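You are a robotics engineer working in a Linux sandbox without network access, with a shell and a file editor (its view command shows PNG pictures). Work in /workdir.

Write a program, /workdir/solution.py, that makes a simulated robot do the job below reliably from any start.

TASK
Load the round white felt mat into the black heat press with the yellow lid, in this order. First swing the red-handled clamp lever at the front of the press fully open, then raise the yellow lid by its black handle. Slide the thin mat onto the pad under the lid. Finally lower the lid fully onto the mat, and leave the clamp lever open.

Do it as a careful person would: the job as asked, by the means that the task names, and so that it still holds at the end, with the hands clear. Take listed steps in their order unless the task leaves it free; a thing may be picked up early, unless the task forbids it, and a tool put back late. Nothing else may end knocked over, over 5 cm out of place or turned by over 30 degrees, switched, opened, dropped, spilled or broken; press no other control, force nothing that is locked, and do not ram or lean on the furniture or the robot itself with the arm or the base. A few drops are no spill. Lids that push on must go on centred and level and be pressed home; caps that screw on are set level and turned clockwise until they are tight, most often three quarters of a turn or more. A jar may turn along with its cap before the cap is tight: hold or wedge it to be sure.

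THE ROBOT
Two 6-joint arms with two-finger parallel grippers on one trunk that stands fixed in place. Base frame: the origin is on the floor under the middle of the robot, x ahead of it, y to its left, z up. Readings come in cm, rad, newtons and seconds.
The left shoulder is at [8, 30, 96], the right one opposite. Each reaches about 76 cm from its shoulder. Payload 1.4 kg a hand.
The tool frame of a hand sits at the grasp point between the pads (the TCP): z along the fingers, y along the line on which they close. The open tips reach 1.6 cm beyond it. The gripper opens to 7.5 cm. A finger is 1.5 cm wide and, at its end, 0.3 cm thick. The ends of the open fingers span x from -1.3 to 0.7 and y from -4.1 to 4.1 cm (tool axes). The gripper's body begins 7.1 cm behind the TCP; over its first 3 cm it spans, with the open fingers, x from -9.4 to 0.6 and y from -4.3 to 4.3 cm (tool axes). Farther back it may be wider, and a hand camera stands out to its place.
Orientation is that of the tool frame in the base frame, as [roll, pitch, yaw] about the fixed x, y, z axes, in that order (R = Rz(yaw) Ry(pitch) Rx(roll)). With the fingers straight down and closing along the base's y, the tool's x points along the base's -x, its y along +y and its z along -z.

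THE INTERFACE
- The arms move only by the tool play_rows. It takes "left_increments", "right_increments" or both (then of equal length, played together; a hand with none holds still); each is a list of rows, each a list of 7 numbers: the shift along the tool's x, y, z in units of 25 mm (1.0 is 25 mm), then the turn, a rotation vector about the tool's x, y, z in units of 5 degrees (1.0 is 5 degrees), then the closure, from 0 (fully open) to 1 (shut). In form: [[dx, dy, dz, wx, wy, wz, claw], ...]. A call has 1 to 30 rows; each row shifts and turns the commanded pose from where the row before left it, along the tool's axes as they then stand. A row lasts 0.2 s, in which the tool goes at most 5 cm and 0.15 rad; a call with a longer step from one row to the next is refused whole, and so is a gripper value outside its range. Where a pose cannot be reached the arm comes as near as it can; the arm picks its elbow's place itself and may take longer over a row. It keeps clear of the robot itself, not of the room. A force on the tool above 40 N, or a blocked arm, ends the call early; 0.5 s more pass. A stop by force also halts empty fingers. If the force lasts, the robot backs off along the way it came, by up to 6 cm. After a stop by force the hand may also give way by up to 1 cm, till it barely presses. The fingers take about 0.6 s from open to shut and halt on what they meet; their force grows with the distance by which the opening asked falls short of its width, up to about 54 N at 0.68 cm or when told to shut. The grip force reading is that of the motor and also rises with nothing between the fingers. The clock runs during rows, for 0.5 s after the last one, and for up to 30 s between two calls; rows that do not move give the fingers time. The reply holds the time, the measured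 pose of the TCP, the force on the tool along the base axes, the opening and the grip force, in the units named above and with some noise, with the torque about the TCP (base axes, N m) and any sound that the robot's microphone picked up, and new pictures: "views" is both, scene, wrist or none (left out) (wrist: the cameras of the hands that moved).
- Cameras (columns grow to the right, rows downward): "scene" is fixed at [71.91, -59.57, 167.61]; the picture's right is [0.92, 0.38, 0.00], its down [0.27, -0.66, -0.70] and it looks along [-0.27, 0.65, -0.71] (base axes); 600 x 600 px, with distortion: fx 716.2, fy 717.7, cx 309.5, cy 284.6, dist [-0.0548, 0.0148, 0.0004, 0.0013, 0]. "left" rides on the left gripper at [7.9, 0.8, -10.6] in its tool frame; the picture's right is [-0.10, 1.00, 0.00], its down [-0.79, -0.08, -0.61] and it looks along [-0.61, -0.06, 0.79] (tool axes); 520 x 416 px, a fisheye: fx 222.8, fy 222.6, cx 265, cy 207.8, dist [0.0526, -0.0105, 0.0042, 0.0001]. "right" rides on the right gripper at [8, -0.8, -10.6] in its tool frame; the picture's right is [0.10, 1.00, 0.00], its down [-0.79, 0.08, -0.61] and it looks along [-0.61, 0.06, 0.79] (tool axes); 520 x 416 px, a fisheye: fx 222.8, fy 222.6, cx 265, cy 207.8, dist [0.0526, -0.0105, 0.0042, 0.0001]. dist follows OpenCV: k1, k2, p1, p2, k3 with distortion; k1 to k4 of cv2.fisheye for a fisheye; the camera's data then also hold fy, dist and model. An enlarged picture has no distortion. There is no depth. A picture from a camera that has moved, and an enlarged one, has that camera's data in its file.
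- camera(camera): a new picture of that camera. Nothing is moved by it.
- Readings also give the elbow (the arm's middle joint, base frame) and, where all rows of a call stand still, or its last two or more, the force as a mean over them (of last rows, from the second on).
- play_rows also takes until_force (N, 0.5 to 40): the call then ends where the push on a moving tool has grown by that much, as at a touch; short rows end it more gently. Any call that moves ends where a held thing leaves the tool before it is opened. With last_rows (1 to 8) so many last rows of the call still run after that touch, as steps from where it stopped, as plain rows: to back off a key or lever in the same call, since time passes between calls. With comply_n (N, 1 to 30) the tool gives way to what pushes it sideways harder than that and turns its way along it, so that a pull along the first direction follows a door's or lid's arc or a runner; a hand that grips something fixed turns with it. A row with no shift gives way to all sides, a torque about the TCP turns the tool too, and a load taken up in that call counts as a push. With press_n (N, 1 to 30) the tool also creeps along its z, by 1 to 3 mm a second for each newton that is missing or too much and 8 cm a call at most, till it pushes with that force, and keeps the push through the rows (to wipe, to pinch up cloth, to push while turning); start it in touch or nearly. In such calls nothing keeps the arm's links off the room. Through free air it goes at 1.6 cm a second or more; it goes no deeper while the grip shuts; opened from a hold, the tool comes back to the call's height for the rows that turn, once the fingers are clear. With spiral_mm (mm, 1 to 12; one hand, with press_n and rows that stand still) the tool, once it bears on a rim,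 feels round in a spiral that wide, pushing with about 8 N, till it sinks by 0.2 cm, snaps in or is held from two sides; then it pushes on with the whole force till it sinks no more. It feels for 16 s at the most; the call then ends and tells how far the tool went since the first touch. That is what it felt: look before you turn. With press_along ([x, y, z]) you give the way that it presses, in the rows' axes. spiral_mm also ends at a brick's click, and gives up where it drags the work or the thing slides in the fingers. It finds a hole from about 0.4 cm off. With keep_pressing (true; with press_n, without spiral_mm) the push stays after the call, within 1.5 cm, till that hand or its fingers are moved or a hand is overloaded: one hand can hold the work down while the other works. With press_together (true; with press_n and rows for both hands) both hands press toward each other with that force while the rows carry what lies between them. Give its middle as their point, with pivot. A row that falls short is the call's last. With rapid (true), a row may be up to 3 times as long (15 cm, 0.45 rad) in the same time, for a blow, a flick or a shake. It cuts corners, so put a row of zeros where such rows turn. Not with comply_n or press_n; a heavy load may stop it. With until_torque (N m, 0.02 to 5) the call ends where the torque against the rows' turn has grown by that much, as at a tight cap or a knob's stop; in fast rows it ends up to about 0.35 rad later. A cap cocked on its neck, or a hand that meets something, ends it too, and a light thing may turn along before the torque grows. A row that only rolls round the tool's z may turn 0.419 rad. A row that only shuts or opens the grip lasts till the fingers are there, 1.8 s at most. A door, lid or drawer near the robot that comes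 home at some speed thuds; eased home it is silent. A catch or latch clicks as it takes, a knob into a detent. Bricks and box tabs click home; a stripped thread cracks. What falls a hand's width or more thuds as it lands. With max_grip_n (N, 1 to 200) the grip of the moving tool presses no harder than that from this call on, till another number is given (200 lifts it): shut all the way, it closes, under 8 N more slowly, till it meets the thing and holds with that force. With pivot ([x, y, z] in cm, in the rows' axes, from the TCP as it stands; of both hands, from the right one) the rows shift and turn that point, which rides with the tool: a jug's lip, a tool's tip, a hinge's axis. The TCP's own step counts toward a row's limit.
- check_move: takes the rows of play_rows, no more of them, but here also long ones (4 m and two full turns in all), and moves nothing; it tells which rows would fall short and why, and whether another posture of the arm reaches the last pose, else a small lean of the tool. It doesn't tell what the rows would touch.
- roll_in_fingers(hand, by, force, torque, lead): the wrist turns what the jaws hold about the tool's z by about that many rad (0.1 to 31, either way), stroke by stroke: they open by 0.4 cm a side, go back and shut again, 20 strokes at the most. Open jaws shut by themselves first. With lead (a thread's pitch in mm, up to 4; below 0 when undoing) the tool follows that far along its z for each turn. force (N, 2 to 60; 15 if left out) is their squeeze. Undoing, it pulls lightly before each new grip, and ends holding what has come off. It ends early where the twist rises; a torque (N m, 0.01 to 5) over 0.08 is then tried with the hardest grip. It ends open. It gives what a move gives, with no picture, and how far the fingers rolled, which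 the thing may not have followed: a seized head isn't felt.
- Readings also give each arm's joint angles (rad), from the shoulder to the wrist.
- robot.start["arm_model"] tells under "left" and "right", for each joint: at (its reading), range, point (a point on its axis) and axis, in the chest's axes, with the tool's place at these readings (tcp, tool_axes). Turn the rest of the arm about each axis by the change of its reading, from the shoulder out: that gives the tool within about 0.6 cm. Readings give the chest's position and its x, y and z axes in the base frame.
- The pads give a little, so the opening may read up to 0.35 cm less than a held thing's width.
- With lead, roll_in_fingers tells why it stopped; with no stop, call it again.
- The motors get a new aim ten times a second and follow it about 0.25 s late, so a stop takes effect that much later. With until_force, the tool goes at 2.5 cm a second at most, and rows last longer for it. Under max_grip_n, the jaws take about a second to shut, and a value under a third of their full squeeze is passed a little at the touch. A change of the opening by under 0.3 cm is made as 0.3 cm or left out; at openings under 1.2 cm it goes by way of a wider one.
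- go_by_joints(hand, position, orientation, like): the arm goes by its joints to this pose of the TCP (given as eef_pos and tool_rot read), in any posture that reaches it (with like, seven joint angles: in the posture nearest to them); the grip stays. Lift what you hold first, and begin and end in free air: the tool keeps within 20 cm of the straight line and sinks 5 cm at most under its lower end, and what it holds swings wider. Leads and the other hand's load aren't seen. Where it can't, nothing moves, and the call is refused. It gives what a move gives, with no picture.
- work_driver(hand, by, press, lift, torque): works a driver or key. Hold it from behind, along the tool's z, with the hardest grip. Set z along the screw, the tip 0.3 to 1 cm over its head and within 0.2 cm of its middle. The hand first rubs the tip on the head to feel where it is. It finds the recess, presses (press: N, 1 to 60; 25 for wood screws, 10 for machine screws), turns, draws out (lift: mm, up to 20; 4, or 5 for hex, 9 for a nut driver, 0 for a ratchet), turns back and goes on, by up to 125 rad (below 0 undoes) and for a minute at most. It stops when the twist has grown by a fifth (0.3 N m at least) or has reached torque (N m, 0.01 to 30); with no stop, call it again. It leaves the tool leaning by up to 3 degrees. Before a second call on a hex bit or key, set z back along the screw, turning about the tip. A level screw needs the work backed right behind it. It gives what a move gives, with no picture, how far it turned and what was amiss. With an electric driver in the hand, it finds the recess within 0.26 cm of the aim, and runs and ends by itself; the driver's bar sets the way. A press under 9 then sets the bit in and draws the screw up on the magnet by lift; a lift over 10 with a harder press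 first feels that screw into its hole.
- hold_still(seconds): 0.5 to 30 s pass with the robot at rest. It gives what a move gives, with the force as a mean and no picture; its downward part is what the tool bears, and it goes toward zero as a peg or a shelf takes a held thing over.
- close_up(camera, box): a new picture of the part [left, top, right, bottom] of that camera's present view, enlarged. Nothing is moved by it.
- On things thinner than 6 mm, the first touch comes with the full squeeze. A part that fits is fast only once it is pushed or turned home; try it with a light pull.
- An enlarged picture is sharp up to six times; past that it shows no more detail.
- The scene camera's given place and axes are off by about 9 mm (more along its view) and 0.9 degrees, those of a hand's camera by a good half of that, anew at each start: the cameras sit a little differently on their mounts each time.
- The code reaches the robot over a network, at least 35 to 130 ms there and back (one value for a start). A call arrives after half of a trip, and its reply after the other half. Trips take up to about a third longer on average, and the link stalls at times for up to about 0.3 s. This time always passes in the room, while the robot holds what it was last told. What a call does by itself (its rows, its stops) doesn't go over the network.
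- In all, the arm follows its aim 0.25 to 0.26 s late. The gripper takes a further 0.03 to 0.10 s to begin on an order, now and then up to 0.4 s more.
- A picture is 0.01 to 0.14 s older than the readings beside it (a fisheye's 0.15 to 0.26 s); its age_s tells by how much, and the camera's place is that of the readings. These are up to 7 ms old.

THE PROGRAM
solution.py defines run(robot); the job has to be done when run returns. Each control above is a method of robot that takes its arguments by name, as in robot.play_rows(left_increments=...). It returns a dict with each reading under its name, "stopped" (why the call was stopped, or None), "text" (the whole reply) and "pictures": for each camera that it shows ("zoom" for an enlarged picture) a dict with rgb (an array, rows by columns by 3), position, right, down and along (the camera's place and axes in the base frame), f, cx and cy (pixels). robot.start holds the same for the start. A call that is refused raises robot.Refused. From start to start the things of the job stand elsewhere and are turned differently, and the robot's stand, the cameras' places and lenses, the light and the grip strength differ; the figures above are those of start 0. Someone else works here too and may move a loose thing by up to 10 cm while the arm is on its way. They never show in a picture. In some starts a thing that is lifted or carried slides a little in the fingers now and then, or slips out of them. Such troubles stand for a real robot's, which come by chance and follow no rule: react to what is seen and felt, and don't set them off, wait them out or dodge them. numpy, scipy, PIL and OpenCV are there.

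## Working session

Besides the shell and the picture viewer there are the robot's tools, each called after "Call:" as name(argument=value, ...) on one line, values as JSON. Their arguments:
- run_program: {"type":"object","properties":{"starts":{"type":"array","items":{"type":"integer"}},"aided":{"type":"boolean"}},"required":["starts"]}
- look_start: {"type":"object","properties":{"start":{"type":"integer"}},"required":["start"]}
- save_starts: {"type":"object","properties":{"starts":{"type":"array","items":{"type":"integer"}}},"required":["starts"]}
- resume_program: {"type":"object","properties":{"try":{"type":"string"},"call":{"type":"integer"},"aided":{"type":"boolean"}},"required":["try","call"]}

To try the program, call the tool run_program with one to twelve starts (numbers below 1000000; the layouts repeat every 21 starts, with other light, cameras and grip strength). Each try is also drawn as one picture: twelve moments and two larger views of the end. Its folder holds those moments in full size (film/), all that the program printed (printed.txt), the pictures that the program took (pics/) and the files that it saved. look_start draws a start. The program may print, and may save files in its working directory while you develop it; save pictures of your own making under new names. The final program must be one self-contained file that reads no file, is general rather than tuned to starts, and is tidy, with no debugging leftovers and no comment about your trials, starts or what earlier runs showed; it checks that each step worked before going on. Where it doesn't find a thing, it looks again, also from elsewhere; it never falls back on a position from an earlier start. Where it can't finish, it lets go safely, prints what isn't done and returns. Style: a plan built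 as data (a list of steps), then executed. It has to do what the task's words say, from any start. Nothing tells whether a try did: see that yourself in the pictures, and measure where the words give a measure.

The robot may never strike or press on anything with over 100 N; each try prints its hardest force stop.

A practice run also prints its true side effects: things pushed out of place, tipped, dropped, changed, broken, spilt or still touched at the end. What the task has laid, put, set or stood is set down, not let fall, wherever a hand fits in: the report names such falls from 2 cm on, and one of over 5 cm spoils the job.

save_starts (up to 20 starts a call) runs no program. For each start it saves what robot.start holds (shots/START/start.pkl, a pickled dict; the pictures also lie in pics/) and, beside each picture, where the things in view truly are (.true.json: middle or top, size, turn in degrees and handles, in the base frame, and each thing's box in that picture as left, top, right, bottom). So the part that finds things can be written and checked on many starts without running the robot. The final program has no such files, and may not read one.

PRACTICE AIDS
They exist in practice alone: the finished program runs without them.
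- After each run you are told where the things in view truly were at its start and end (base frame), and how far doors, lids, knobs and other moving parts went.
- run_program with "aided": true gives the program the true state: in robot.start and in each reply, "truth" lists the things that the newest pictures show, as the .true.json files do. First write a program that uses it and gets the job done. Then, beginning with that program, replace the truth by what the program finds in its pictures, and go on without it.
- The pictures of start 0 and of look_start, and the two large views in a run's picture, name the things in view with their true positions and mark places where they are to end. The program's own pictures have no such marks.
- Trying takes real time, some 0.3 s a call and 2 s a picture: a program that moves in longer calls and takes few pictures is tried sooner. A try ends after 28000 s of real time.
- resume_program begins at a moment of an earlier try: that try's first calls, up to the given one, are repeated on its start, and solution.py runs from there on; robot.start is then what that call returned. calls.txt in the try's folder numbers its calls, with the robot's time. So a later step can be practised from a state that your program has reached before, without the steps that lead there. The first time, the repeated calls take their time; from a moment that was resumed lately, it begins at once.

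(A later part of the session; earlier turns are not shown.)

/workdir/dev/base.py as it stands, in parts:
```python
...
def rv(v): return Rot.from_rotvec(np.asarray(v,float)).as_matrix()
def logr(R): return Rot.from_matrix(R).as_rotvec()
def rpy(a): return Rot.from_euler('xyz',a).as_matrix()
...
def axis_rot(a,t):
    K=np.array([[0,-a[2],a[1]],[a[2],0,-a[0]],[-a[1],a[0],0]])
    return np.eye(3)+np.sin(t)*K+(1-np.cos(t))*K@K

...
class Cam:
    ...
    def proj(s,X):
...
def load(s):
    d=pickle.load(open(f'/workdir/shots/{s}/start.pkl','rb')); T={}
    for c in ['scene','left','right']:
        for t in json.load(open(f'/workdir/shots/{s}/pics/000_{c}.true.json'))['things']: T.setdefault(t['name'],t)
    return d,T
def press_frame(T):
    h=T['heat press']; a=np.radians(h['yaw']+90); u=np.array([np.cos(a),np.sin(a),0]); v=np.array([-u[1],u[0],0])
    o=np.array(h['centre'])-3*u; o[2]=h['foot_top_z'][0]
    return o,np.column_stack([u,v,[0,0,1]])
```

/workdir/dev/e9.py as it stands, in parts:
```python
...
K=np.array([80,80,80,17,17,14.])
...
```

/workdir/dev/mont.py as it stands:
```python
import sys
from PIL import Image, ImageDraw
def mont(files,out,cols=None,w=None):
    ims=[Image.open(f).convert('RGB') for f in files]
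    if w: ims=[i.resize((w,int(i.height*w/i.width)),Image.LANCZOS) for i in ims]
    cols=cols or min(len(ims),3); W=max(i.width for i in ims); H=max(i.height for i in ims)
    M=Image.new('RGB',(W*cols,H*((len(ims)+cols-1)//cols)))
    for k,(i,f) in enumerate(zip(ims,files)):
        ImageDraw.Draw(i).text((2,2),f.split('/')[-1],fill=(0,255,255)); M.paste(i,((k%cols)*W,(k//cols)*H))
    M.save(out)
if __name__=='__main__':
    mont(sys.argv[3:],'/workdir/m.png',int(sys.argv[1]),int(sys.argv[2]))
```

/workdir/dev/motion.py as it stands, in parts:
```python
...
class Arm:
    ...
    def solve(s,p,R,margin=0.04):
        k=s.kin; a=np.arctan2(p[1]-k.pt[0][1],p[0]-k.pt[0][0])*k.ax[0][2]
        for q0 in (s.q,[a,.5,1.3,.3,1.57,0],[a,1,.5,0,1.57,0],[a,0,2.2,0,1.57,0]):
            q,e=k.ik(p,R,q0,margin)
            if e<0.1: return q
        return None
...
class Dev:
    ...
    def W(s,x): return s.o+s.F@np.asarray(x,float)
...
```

View /workdir/m.png

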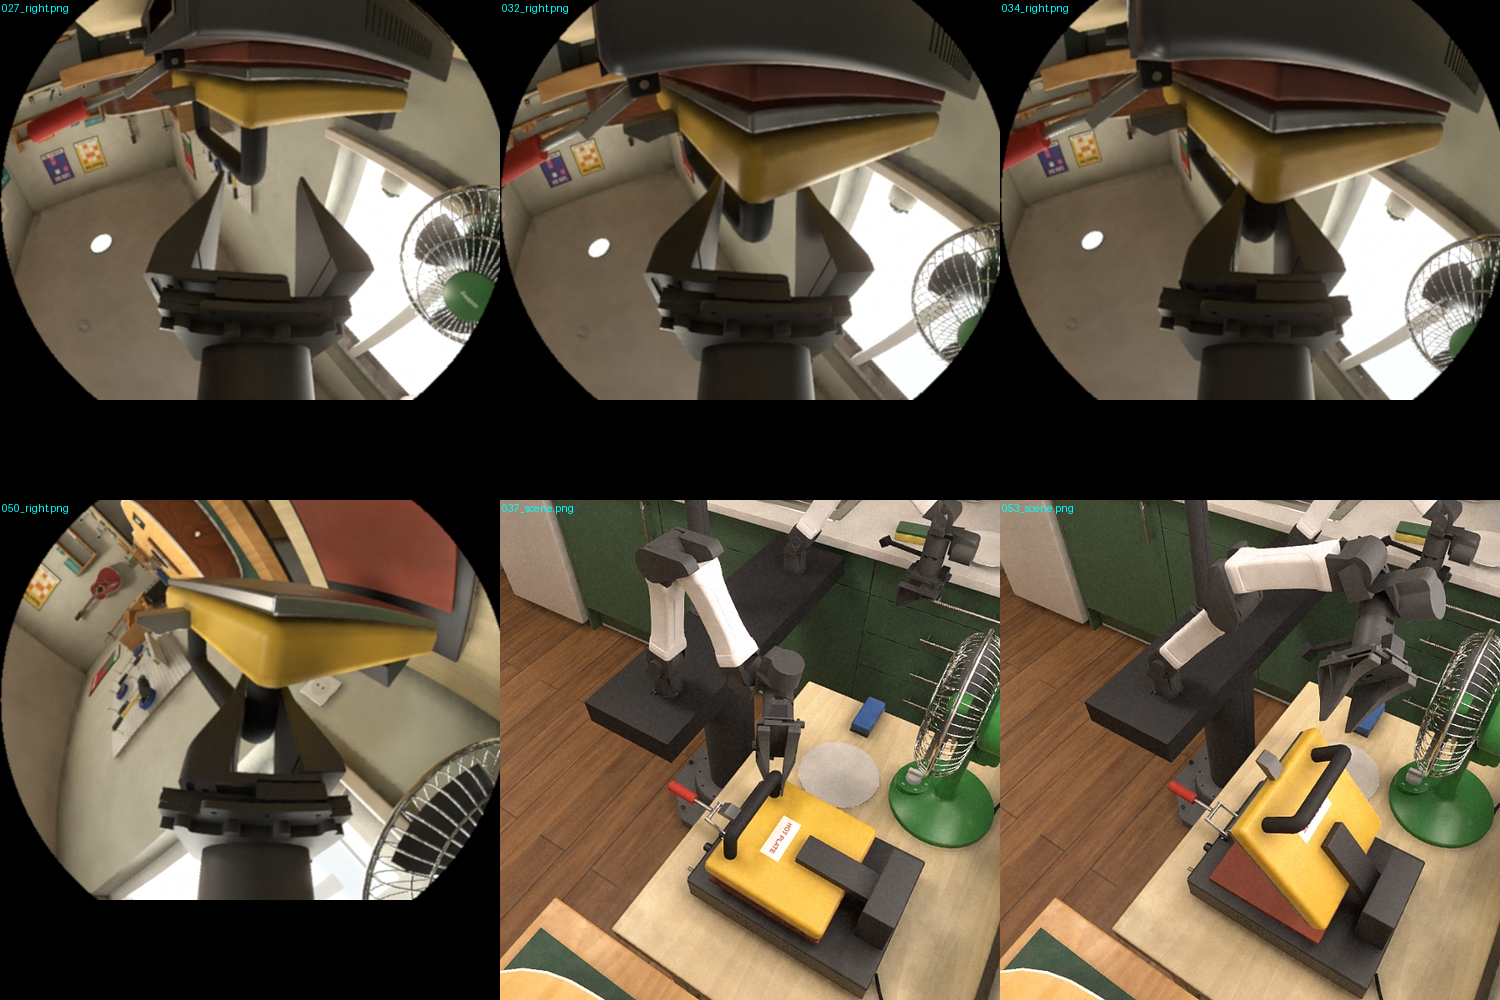

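```bash
cd /workdir/dev; cat > v1.py <<'E'
from base import *
from PIL import Image
tiles=[]
for s in range(0,12):
    d,T=load(s); c=Cam(d['pictures']['right']); p=np.array(d['right_eef_pos']); R=rpy(d['right_tool_rot'])
    im=cv2.resize(c.rgb[150:330,110:420],None,fx=1.6,fy=1.6,interpolation=cv2.INTER_CUBIC); im=(255*(im/255.)**0.7).astype('uint8')
    for X in ([.6,3.75,1.6],[.6,-3.75,1.6],[.6,3.75,-6.4],[.6,-3.75,-6.4],[.6,4.3,-7.1],[.6,-4.3,-7.1]):
        u=(c.proj(p+R@X)[0]-[110,150]+.5)*1.6-.5; cv2.circle(im,tuple(int(x*16) for x in u),32,(255,0,0),-1,cv2.LINE_AA,4)
    tiles.append(im); print(s,(R.T@(c.p-p)).round(2),c.K[0,0],c.K[:2,2],c.dist)
Image.fromarray(np.vstack([np.hstack(tiles[i:i+3]) for i in range(0,12,3)])).save('/workdir/m.png')
E
python3 v1.py
```

```text
0 [  7.91  -0.69 -10.64] 222.8 [265.  207.8] [ 0.0526 -0.0105  0.0042  0.0001]
1 [  7.68  -0.87 -10.35] 222.8 [265.  207.8] [ 0.0526 -0.0105  0.0042  0.0001]
2 [  7.86  -0.83 -10.63] 222.8 [265.  207.8] [ 0.0526 -0.0105  0.0042  0.0001]
3 [  7.9   -0.85 -10.66] 222.8 [265.  207.8] [ 0.0526 -0.0105  0.0042  0.0001]
4 [  7.85  -0.74 -10.64] 222.8 [265.  207.8] [ 0.0526 -0.0105  0.0042  0.0001]
5 [  7.94  -0.73 -10.64] 222.8 [265.  207.8] [ 0.0526 -0.0105  0.0042  0.0001]
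6 [  7.96  -0.69 -10.64] 222.8 [265.  207.8] [ 0.0526 -0.0105  0.0042  0.0001]
7 [  8.03  -0.72 -10.62] 222.8 [265.  207.8] [ 0.0526 -0.0105  0.0042  0.0001]
8 [  7.88  -0.71 -10.65] 222.8 [265.  207.8] [ 0.0526 -0.0105  0.0042  0.0001]
9 [  8.    -0.71 -10.63] 222.8 [265.  207.8] [ 0.0526 -0.0105  0.0042  0.0001]
10 [  7.86  -0.81 -10.63] 222.8 [265.  207.8] [ 0.0526 -0.0105  0.0042  0.0001]
11 [  7.9   -0.88 -10.65] 222.8 [265.  207.8] [ 0.0526 -0.0105  0.0042  0.0001]
```

View /workdir/m.png

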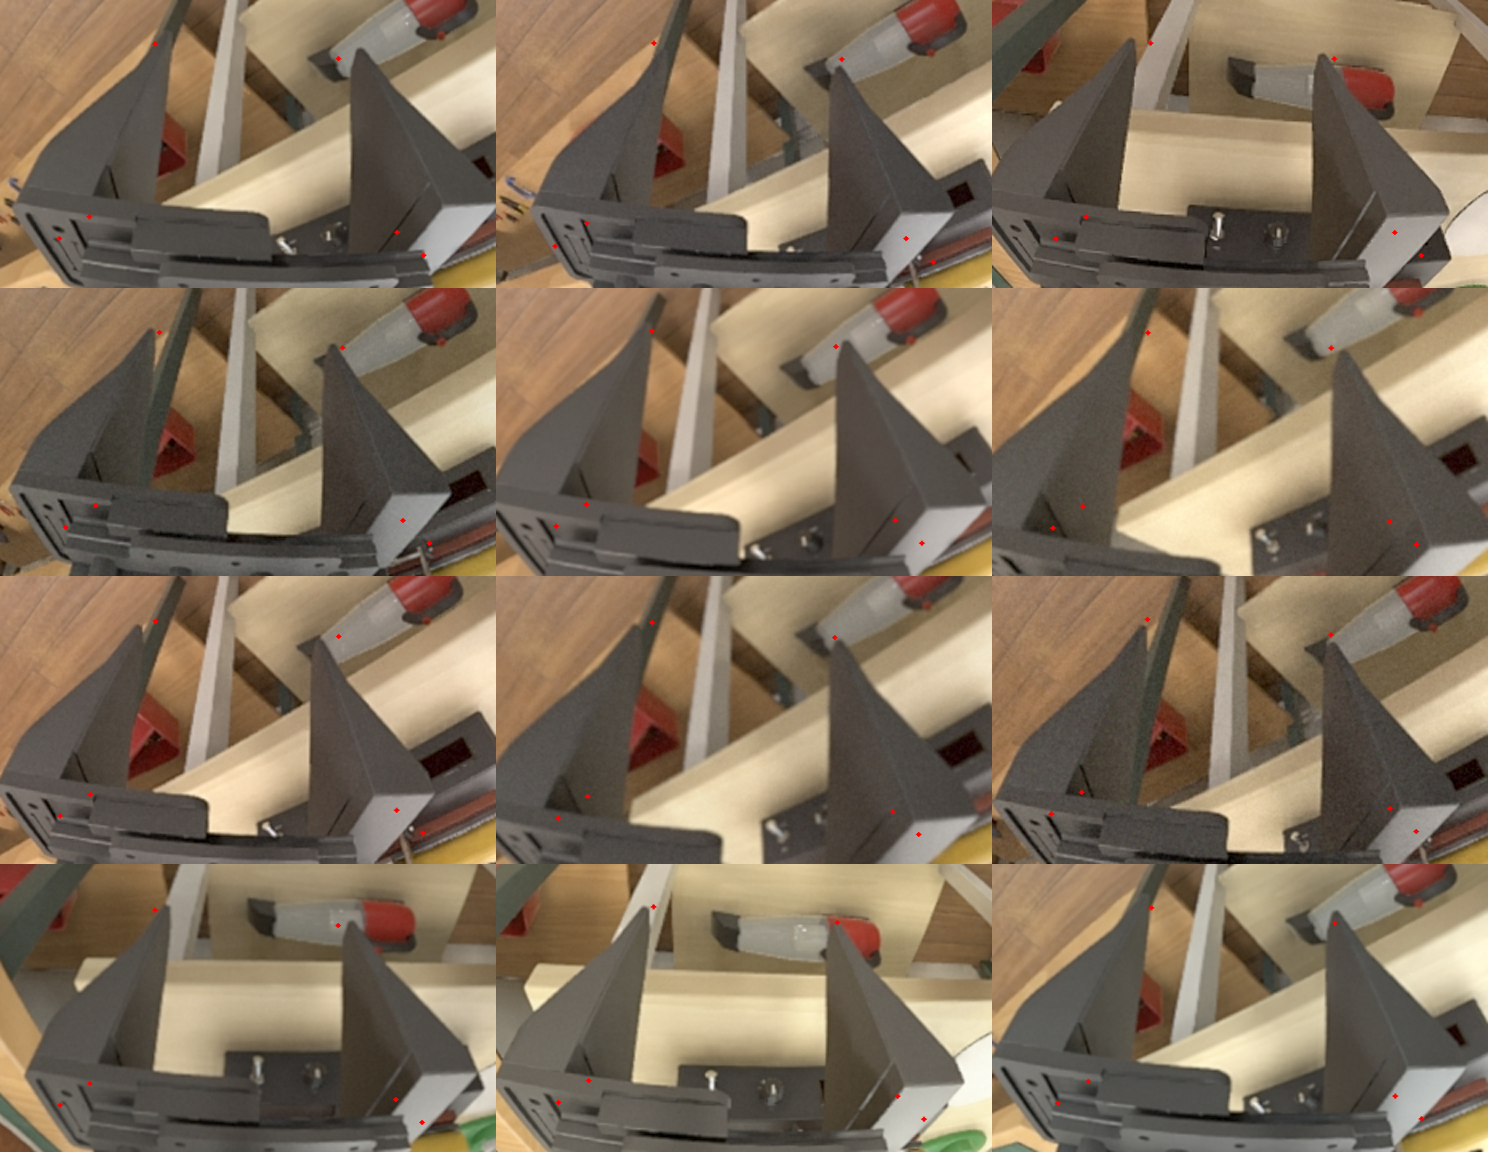

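```bash
cd /workdir/dev; cat > v2.py <<'E'
from base import *
from PIL import Image
np.set_printoptions(linewidth=200)
tiles=[]
for s in range(0,40):
    d,T=load(s); c=Cam(d['pictures']['scene']); o,F=press_frame(T)
    def col(x):
        u=c.proj(o+F@x)[0].round().astype(int)
        if not(3<u[0]<596 and 3<u[1]<596): return [0,0,0]
        return np.median(c.rgb[u[1]-2:u[1]+3,u[0]-2:u[0]+3].reshape(-1,3),axis=0).astype(int).tolist()
    m=F.T@(np.array(T['felt slipmat']['centre'])-o) if 'felt slipmat' in T else None
    if s<21:
        fan=F.T@(np.array(T['desk fan']['centre'])-o) if 'desk fan' in T else np.zeros(3)
        print(s,'lid',col([3,-6,11.3]),'table',col([-19,12,0]),'mat',col(m) if m is not None else None,m[:2].round(1) if m is not None else None,'fan',fan[:2].round(1),'cam',(F.T@(c.p-o)).round())
    if s<24: tiles.append(cv2.resize(c.rgb,(300,300),interpolation=cv2.INTER_AREA))
Image.fromarray(np.vstack([np.hstack(tiles[i:i+6]) for i in range(0,24,6)])).save('/workdir/m.png')
E
python3 v2.py
```

```text
0 lid [223, 200, 128] table [176, 164, 133] mat [200, 197, 189] [-6.8 26. ] fan [18.5 30.1] cam [-33. -40.  88.]
1 lid [245, 190, 86] table [231, 197, 152] mat [229, 210, 194] [-10.9  23.5] fan [18.5 29.9] cam [-11. -52.  78.]
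2 lid [227, 172, 59] table [169, 145, 106] mat [218, 200, 181] [-11.7  24.5] fan [0. 0.] cam [  8. 109.  94.]
3 lid [227, 187, 72] table [240, 226, 181] mat [228, 227, 213] [-9.2 25.7] fan [18.5 29.9] cam [11. 78. 92.]
4 lid [233, 197, 103] table [202, 183, 143] mat [219, 213, 198] [-7.5 23.8] fan [18.5 30.1] cam [-17. -47.  81.]
5 lid [239, 193, 69] table [210, 186, 139] mat [203, 194, 173] [-3.3 22.7] fan [18.5 30.1] cam [  5.  69. 100.]
6 lid [197, 152, 58] table [187, 161, 128] mat [184, 171, 158] [-6.4 25.2] fan [18.5 30.1] cam [13. 79. 89.]
7 lid [240, 191, 74] table [208, 181, 138] mat [227, 213, 193] [-6.8 24.2] fan [18.8 30.1] cam [15. 78. 90.]
8 lid [249, 195, 88] table [252, 219, 162] mat [239, 221, 194] [-7.  26.9] fan [18.5 29.9] cam [-14. -45.  87.]
9 lid [250, 191, 77] table [202, 170, 128] mat [230, 213, 193] [-2.9 25.8] fan [0. 0.] cam [ 16. -38.  88.]
10 lid [255, 248, 141] table [203, 69, 56] mat [255, 254, 244] [-10.7  24. ] fan [0. 0.] cam [ -3. -40.  91.]
11 lid [64, 58, 57] table [202, 183, 143] mat [205, 198, 183] [-7.6 24.5] fan [18.5 30.1] cam [-1. 76. 96.]
12 lid [248, 220, 132] table [233, 213, 169] mat [233, 228, 217] [-12.2  24.8] fan [18.5 30.1] cam [-21. -53.  77.]
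13 lid [229, 201, 100] table [197, 188, 156] mat [210, 216, 212] [-12.3  25.5] fan [18.5 30.1] cam [36. -2. 98.]
14 lid [239, 196, 77] table [202, 179, 145] mat [211, 202, 194] [-3.2 23.1] fan [18.5 30.1] cam [-2. 73. 99.]
15 lid [212, 159, 50] table [152, 131, 94] mat [199, 183, 160] [-4.4 25.3] fan [0. 0.] cam [-12. 101. 105.]
16 lid [169, 117, 64] table [193, 168, 122] mat [253, 241, 217] [-11.2  24.5] fan [0. 0.] cam [ 14. 115.  84.]
17 lid [215, 165, 77] table [194, 167, 136] mat [194, 180, 175] [-11.9  24.7] fan [18.5 30.1] cam [27. 62. 92.]
18 lid [213, 156, 58] table [216, 178, 132] mat [208, 184, 160] [-13.6  23.4] fan [18.5 29.9] cam [21. 66. 97.]
19 lid [215, 175, 102] table [200, 173, 138] mat [207, 194, 182] [-6.1 25.5] fan [18.5 29.9] cam [-51. -33.  89.]
20 lid [230, 197, 103] table [204, 187, 143] mat [214, 213, 196] [-12.8  26. ] fan [18.5 29.9] cam [-19. -52.  79.]
```

View /workdir/m.png

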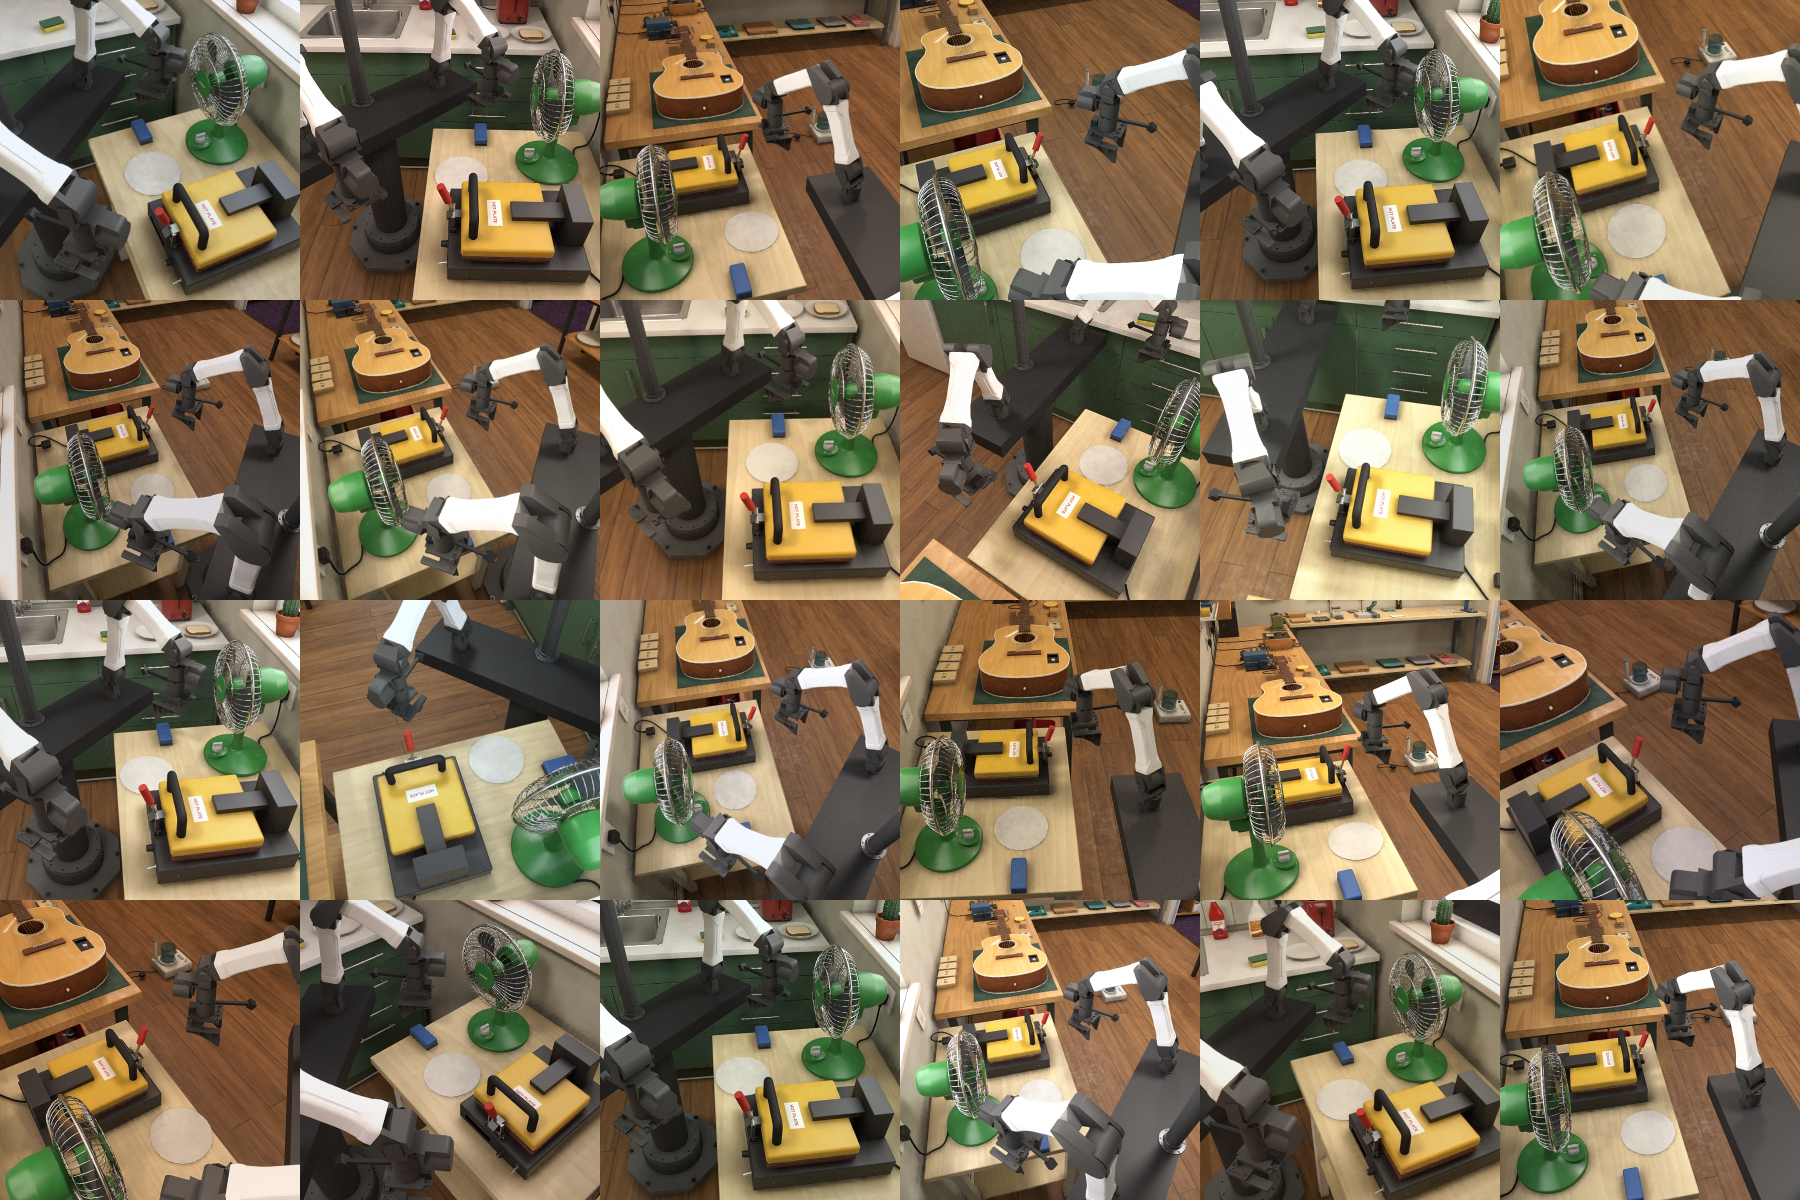

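```bash
cd /workdir/dev; cat > vis.py <<'E'
from base import *
from scipy.ndimage import map_coordinates, gaussian_filter1d
HINGE=np.array([14,0,12.]); LEVER=np.array([-12.8,0,7.])
def Ry(d): return axis_rot([0,1,0],np.radians(d))
class Box:
    def __init__(s,name,colour,lo,hi,r,turn=0,pivot=(0,0,0)):
        lo,hi=np.array(lo,float),np.array(hi,float); s.name,s.colour,s.r=name,colour,r
        s.R=Ry(turn); s.c=s.R@((lo+hi)/2-pivot)+pivot; s.h=np.maximum((hi-lo)/2-r,0)
    def dist(s,X):
        d=np.abs((X-s.c)@s.R)-s.h
        return np.linalg.norm(np.maximum(d,0),axis=-1)+np.minimum(d.max(-1),0)-s.r
    def outline(s,eye,step):
        P,T=[],[]
        for a in range(3):
            if s.h[a]<0.1: continue
            n=max(1,int(2*s.h[a]/step)); t=((np.arange(n)+.5)/n*2-1)*s.h[a]
            for c in {(i*s.h[(a+1)%3],j*s.h[(a+2)%3]) for i in(-1,1) for j in(-1,1)}:
                P.append(np.roll(np.c_[t,np.full(n,c[0]),np.full(n,c[1])],a,axis=1)); T.append(np.tile(np.eye(3)[a],(n,1)))
        P=np.vstack(P)@s.R.T+s.c; T=np.vstack(T)@s.R.T
        N=np.cross(P-eye,T); N/=np.linalg.norm(N,axis=1)[:,None]
        P,T,N=np.vstack([P,P]),np.vstack([T,T]),np.vstack([N,-N])
        return P+s.r*N,T,N
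SH=dict(lh=10.7,lt=11.3,lb=8.4,lr=0.6,br=1.1,bz=17.2,pv=8.0,pr=1.1,aw=2.4,at=12.8,a0=1.5,l0=-4.15,l1=-.57,lw=4.0,hr=1.05,h0=8.5,h1=14.1,ph=10.,pt=7.2,padr=0.15,lev0=11.8,bu=-8.)
def model(lid,lever,S=SH):
    g=S; L=dict(turn=lid,pivot=HINGE); V=dict(turn=-g['lev0']-lever,pivot=LEVER)
    return [Box('base','dark',[-14,-12.5,0],[20,12.5,6.1],.5),Box('block','dark',[14.7,-6,6],[19.7,6,16],.3),
     Box('pad','pad',[-g['ph'],-g['ph'],5.8],[g['ph'],g['ph'],g['pt']],g['padr']),
     Box('plate','grey',[-10.1,-10.1,7.5],[10.1,10.1,9],.1,**L),
     Box('lid','yellow',[-g['lh'],-g['lh'],g['lb']],[g['lh'],g['lh'],g['lt']],g['lr'],**L),
     Box('label','white',[g['l0'],-g['lw'],g['lt']],[g['l1'],g['lw'],g['lt']+.04],0,**L),
     Box('arm','dark',[g['a0'],-g['aw'],10.5],[14.7,g['aw'],g['at']],.15,**L),
     Box('tongue','grey',[-14.7,-1.3,8.6],[-10,1.3,10.8],.1,**L),
     Box('bar','dark',[g['bu']-g['br'],-g['pv']-g['br'],g['bz']-g['br']],[g['bu']+g['br'],g['pv']+g['br'],g['bz']+g['br']],g['br'],**L),
     *[Box('post','dark',[g['bu']-g['pr'],v-g['pr'],10],[g['bu']+g['pr'],v+g['pr'],g['bz']+g['pr']],g['pr'],**L) for v in(-g['pv'],g['pv'])],
     Box('link','grey',LEVER+[-.5,-2.2,0],LEVER+[.5,2.2,5],.3,**V),Box('rod','grey',LEVER+[-.5,-.5,0],LEVER+[.5,.5,9],.5,**V),
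     Box('lever','red',LEVER+[-g['hr'],-g['hr'],g['h0']],LEVER+[g['hr'],g['hr'],g['h1']],g['hr']-.2,**V)]
def first_hit(parts,eye,X):
    D=X-eye; D/=np.linalg.norm(D,axis=1)[:,None]; best=np.full(len(X),np.inf); who=np.full(len(X),-1)
    for k,b in enumerate(parts):
        e=(eye-b.c)@b.R; d=D@b.R; d=np.where(np.abs(d)<1e-9,1e-9,d); H=b.h+b.r
        t0=((-np.sign(d)*H-e)/d).max(1); t1=((np.sign(d)*H-e)/d).min(1); i=np.flatnonzero((t0<t1)&(t1>0)&(t0<best))
        t=t0[i]
        if b.r>0.2:
            T=t0[i,None]+(t1-t0)[i,None]*np.linspace(0,1,24)**2; inside=b.dist(eye+T[...,None]*D[i,None])<0.01
            t=np.where(inside.any(1),T[np.arange(len(i)),inside.argmax(1)],np.inf)
        near=t<best[i]; best[i[near]]=t[near]; who[i[near]]=k
    return who
def fields(rgb):
    r,g,b=cv2.GaussianBlur(rgb.astype(np.float32),(0,0),0.7).transpose(2,0,1); m=np.maximum(np.maximum(r,g),b)+40
    red=(r-1.25*g)/m
    return dict(yellow=(np.minimum(r,1.2*g)-b)/m,red=red,pad=red,dark=-np.log(m)/2,pale=(b-r)/m*2)
def samples(parts,eye,step=1.0,colours=('yellow','red','pad')):
    X,T,N,own=[],[],[],[]
    for k,b in enumerate(parts):
        if b.colour=='grey' or b.name in('base','block'): continue
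        x,t,n=b.outline(eye,step); X.append(x);T.append(t);N.append(n);own.append(np.full(len(x),k))
    X,T,N,own=map(np.concatenate,(X,T,N,own)); col=np.array([b.colour for b in parts]+['none'])
    e=0.012*np.linalg.norm(X-eye,axis=1)[:,None]**.8
    a,b=first_hit(parts,eye,X-e*N),first_hit(parts,eye,X+e*N)
    ok=(a==own)&(col[a]!=col[b]); cls=np.full(len(X),'',object); sign=np.zeros(len(X))
    for c in colours[::-1]:
        for w,s in((a,1),(b,-1)):
            m=ok&(col[w]==c); cls[m]=c; sign[m]=s
    m=sign!=0
    return X[m],T[m],N[m]*sign[m,None],cls[m],own[m]
def normals(cam,X,T,N):
    uv=cam.proj(X); t=cam.proj(X+.05*T)-uv; n=np.c_[-t[:,1],t[:,0]]; n/=np.linalg.norm(n,axis=1)[:,None]+1e-9
    n*=np.sign(((cam.proj(X+.05*N)-uv)*n).sum(1))[:,None]
    return uv,n
def profile(F,cls,uv,n,reach):
    s=np.arange(-reach-3,reach+3.01,.5); t=np.c_[-n[:,1],n[:,0]]; G=np.zeros((len(uv),len(s)))
    for c in set(cls):
        m=cls==c
        for k in(-1.2,0,1.2):
            P=(uv+k*t)[m,None]+s[:,None]*n[m,None]
            G[m]+=map_coordinates(F[c],[P[...,1],P[...,0]],order=1,mode='nearest')/3
    return s[6:-6],-gaussian_filter1d(G,2,axis=1,order=1)[:,6:-6]*8
def find(F,cls,uv,n,reach):
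    s,G=profile(F,cls,uv,n,reach); W=np.minimum(G,.3)+.1*G; W=W*(1-.4*(s/reach)**2)
    W[:,[0,-1]]=-9; W[:,1:-1][(G[:,1:-1]<G[:,:-2])|(G[:,1:-1]<G[:,2:])]=-9
    k=np.clip(W.argmax(1),1,len(s)-2); i=np.arange(len(uv)); a,b,c=G[i,k-1],G[i,k],G[i,k+1]
    off=s[k]+.5*np.clip((a-c)/(2*(a-2*b+c)-1e-9),-.5,.5)
    return off,np.clip((W[i,k]-.04)/.1,0,1)
def moved(cam,x,centre):
    """the camera seen from a world turned by x[3:] about centre and shifted by x[:3]"""
    c=Cam.__new__(Cam); c.__dict__.update(cam.__dict__); R=rv(x[3:6])
    c.p=R.T@(cam.p-centre-x[:3])+centre; c.R=R.T@cam.R; return c
def into(cam,o,F):
    c=Cam.__new__(Cam); c.__dict__.update(cam.__dict__); c.p=F.T@(cam.p-o); c.R=F.T@cam.R; return c
def inframe(cam,uv):
    h,w=cam.rgb.shape[:2]; return (uv[:,0]>3)&(uv[:,0]<w-4)&(uv[:,1]>3)&(uv[:,1]<h-4)&((cam.model!='fisheye')|(np.hypot(uv[:,0]-w/2,uv[:,1]-h/2)<245))
def fit(cam,parts,Fd,reaches=(12,8,5,3,2),prior=(2,2,2,.1,.1,.1),step=1.0,smp=None):
    centre=np.array([0,0,10.]); x=np.zeros(6); prior=np.array(prior,float)
    for k,reach in enumerate(reaches):
        c=moved(cam,x,centre)
        if k in(0,2): X,T,N,cls,own=samples(parts,c.p,step)
        uv,n=normals(c,X,T,N); off,w=find(Fd,cls,uv,n,reach); vis=inframe(c,uv); w=w*vis
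        J=np.array([((moved(cam,x+d,centre).proj(X)-uv)*n).sum(1)/d.sum() for d in np.diag([.01]*3+[.001]*3)]).T
        dx=np.zeros(6)
        for sc in(reach,reach/2,reach/4,max(reach/6,.6),max(reach/6,.6)):
            ww=w/(1+((off-J@dx)/sc)**2)**2/4
            dx=np.linalg.solve(J.T@(J*ww[:,None])+np.diag(prior**-2),J.T@(ww*off)-x/prior**2)
        x=x+dx
    res=off-J@dx
    return moved(cam,x,centre),dict(good=((abs(res)<1.2)&(w>.3)).sum()/max(vis.sum(),1),n=int(vis.sum()),res=res,w=w,X=X,n2=n,own=own,uv=uv+n*off[:,None])
def draw(cam,info,z=2,box=None):
    im=cv2.resize(cam.rgb,None,fx=z,fy=z,interpolation=cv2.INTER_CUBIC); uv=cam.proj(info['X'])
    for u,r,w in zip(uv,info['res'],info['w']):
        if abs(u).max()<2000: cv2.circle(im,tuple(int(((a+.5)*z-.5)*16) for a in u),20,(0,255,0) if abs(r)<1.2 and w>.3 else (0,120,255),-1,cv2.LINE_AA,4)
    return im
def coarse(cam,parts,Fd,span=30):
    X,T,N,cls,own=samples(parts,cam.p,1.5); uv,n=normals(cam,X,T,N); m=inframe(cam,uv); X,uv,n,cls=X[m],uv[m],n[m],cls[m]
    G={c:[cv2.Sobel(cv2.GaussianBlur(Fd[c],(0,0),3),cv2.CV_32F,*d)/8*-12 for d in((1,0),(0,1))] for c in set(cls)}
    best=(-9,cam); a=np.radians(np.arange(-8,8.1,1.))
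    for wx in a:
      for wy in a:
        c=moved(cam,np.r_[0,0,0,cam.R@[wx,wy,0]],cam.p); u=c.proj(X); sc=0
        for k,g in G.items():
            m=cls==k; P=[u[m,1],u[m,0]]
            sc+=np.clip(map_coordinates(g[0],P,order=0,mode='constant')*n[m,0]+map_coordinates(g[1],P,order=0,mode='constant')*n[m,1],-.1,.3).sum()
        if sc>best[0]: best=(sc,c)
    return best[1]
E
cat > v3.py <<'E'
from vis import *
from PIL import Image
import glob,time
ST={'1':1,'8':8,'9':9}; items=[]
for f in sorted(glob.glob('/workdir/runs/*/log.pkl')):
    s=int(f.split('start')[1].split('/')[0]); o,F=press_frame(load(s)[1])
    for e in pickle.load(open(f,'rb')):
        if e['cam']!='scene': items.append(dict(run=f.split('/')[-2],o=o,F=F,**e))
pickle.dump(items,open('/workdir/dev/items.pkl','wb')); np.set_printoptions(precision=2,suppress=True,linewidth=200)
tiles=[]
for i,e in enumerate(items):
    T=e['truth']; cam=into(Cam(e['pic']),e['o'],e['F']); parts=model(T['heat press lid']['now'],T['heat press clamp lever']['now']); Fd=fields(cam.rgb)
    t=time.time(); c,info=fit(coarse(cam,parts,Fd),parts,Fd)
    p=e['F'].T@(e['p']-e['o']); E=c.R@cam.R.T; pt=c.p+E@(p-cam.p)
    print(i,e['run'],e['tag'],p.round(0),'good %.2f n %d'%(info['good'],info['n']),'dp',pt-p,'dR',np.degrees(logr(E)).round(1),'%.1fs'%(time.time()-t))
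    Image.fromarray(draw(c,info)).save(f'/tmp/f{i}.png')
E
python3 v3.py
```

```text
0 004_start1 look [-27.   2.  29.] good 0.64 n 158 dp [-1.48 -0.1   0.63] dR [-1.2 -1.1  0.5] 0.1s
1 004_start1 pre [-20.  -0.  24.] good 0.64 n 159 dp [-1.24 -0.05 -0.45] dR [-1.5 -3.5 -0.3] 0.1s
2 004_start1 at [-15.  -0.  19.] good 0.76 n 152 dp [-1.59 -0.19  0.72] dR [-1.1 -0.9  0.2] 0.1s
3 004_start1 rel [-25.  -0.  10.] good 0.83 n 167 dp [-1.47 -0.12  0.44] dR [-1.4 -1.4  0.4] 0.1s
4 004_start1 back [-30.  -0.  13.] good 0.63 n 122 dp [-0.78 -0.01  0.39] dR [-1.4 -1.3 -0.1] 0.1s
5 005_start1 pre [-15.   6.  18.] good 0.77 n 145 dp [-1.87  0.22  1.32] dR [-1.4 -0.6  0.2] 0.1s
6 005_start1 at [-8.  4. 17.] good 0.74 n 139 dp [-1.84  0.11  1.07] dR [-1.4 -1.3 -0.2] 0.1s
7 005_start1 rel [-7.  3. 19.] good 0.65 n 148 dp [-1.62 -0.02  1.33] dR [-1.1 -0.3  0.2] 0.1s
8 006_start1 pre [-15.   5.  18.] good 0.66 n 174 dp [-1.14  1.59  0.27] dR [-1.7 -0.6  0.5] 0.1s
9 006_start1 at [-7.  3. 17.] good 0.52 n 132 dp [-0.67  1.66 -0.51] dR [-4.9 -2.2  1.1] 0.1s
10 006_start1 rel [-6.  3. 18.] good 0.30 n 123 dp [-0.39  0.4  -1.22] dR [ 5.   5.  -1.1] 0.1s
11 007_start1 rel [-8.  3. 17.] good 0.34 n 127 dp [ 0.03  0.78 -0.08] dR [ 4.7  4.3 -1.8] 0.1s
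12 008_start9 look [-27.   2.  30.] good 0.67 n 221 dp [ 0.   -0.4   1.09] dR [ 3.1 -1.1 -3.7] 0.1s
13 008_start9 pre [-19.  -0.  24.] good 0.63 n 156 dp [-0.52 -0.9  -0.65] dR [ 4. -5. -3.] 0.1s
14 008_start9 back [-29.   0.  14.] good 0.61 n 136 dp [-0.85 -0.05 -0.93] dR [ 4.1 -6.7 -5.8] 0.1s
15 008_start9 pre [-10.   4.  22.] good 0.48 n 164 dp [-0.42 -0.54  0.19] dR [ 2.6 -2.3 -3.5] 0.1s
16 008_start9 at [-8.  2. 16.] good 0.55 n 149 dp [-0.33 -0.54  0.46] dR [ 2.9 -2.7 -3.9] 0.1s
17 013_start8 above [-10.  27.  12.] good 0.86 n 125 dp [-0.3  -0.34 -0.56] dR [ 0.2  1.  -1.8] 0.1s
18 013_start8 near [-10.  27.   3.] good 0.81 n 73 dp [ 1.3  -0.83 -0.18] dR [ 1.1  0.9 -0.3] 0.1s
19 013_start8 press [-10.  27.   2.] good 0.80 n 74 dp [ 0.66 -0.1   0.19] dR [ 1.5  1.6 -0.1] 0.1s
20 013_start8 pinch [-9. 25.  2.] good 0.59 n 97 dp [ 1.34  0.63 -0.26] dR [ 1.7  0.4 -1.2] 0.1s
21 013_start8 drag [-10.  26.   2.] good 0.54 n 83 dp [-2.55  0.69 -1.75] dR [-2.3  1.1  3.8] 0.1s
22 013_start8 drag2 [-15.  26.   2.] good 0.61 n 109 dp [-0.4  -0.2  -0.26] dR [ 0.5  0.  -1.7] 0.1s
23 013_start8 lift [-20.  27.   6.] good 0.75 n 121 dp [ 0.91 -1.74 -0.69] dR [-0.4  0.8 -1.6] 0.1s
24 014_start8 near [-2. 23.  3.] good 0.66 n 58 dp [-0.41  2.12  0.04] dR [5.2 1.1 6.9] 0.1s
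25 014_start8 end [-19.  26.   2.] good 0.61 n 148 dp [-0.9  -0.64 -0.12] dR [ 0.2  1.3 -0.2] 0.1s
26 014_start8 lift [-19.  26.  10.] good 0.74 n 144 dp [-1.07  0.48  0.2 ] dR [ 1.4  1.3 -2.1] 0.1s
27 016_start9 over [-3. 25.  7.] good 0.91 n 75 dp [ 0.4  -0.78  0.87] dR [ 3.2  0.7 -6.3] 0.1s
28 016_start9 near [-3. 26.  3.] good 0.67 n 48 dp [ 0.58 -1.19  0.01] dR [-0.2  0.2 -6.8] 0.1s
29 016_start9 lift [-18.  27.   9.] good 0.79 n 156 dp [0.11 0.04 1.07] dR [ 2.7  0.7 -6.2] 0.1s
30 016_start9 above [-22.  28.  12.] good 0.83 n 167 dp [ 0.23 -0.05  0.55] dR [ 3.4 -1.9 -5.5] 0.1s
31 018_start9 pre [-26.  32.   4.] good 0.69 n 124 dp [-1.44 -0.62  0.6 ] dR [ 5.7 -3.8  0.2] 0.1s
32 018_start9 at [-24.  30.   0.] good 0.67 n 75 dp [0.27 0.77 0.48] dR [ 5.5 -3.6  2.5] 0.1s
33 018_start9 shut [-24.  29.   1.] good 0.59 n 86 dp [0.81 0.21 0.1 ] dR [ 4.1 -3.2  1.8] 0.1s
34 018_start9 up [-24.  29.   4.] good 0.62 n 100 dp [-0.18 -0.59 -0.45] dR [ 5.5 -6.   2.9] 0.1s
35 018_start9 up [-22.  29.   6.] good 0.69 n 144 dp [ 0.08 -0.14  0.37] dR [ 3.4 -1.3 -4.7] 0.1s
36 018_start9 up [-20.  29.  10.] good 0.80 n 151 dp [ 0.31 -0.06  0.13] dR [ 2.8 -1.4 -5. ] 0.1s
37 018_start9 up [-17.  30.  12.] good 0.86 n 137 dp [0.67 0.   0.45] dR [ 3.7 -1.3 -5.3] 0.1s
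38 018_start9 firm [-17.  30.  12.] good 0.85 n 136 dp [0.66 0.1  0.54] dR [ 3.8 -1.1 -5.4] 0.1s
39 022_start9 pre [-10.  12.  15.] good 0.47 n 165 dp [-0.74  0.76  0.16] dR [ 4.  -5.2 -5.1] 0.1s
40 022_start9 at [-8.  7. 14.] good 0.49 n 75 dp [-0.24  0.61  0.17] dR [-3.1 -4.4  1. ] 0.1s
41 022_start9 grip [-8.  7. 14.] good 0.48 n 89 dp [-0.47  0.48  0.15] dR [-1.7 -2.7  1.7] 0.1s
42 022_start9 relax [ 1.  7. 30.] good 0.40 n 119 dp [-0.17  0.21 -0.37] dR [ 1.5  0.6 -3.1] 0.1s
```

```bash
cd /workdir; python3 dev/mont.py 2 950 /tmp/f0.png /tmp/f13.png /tmp/f39.png /tmp/f30.png
```

```text
(no output)
```

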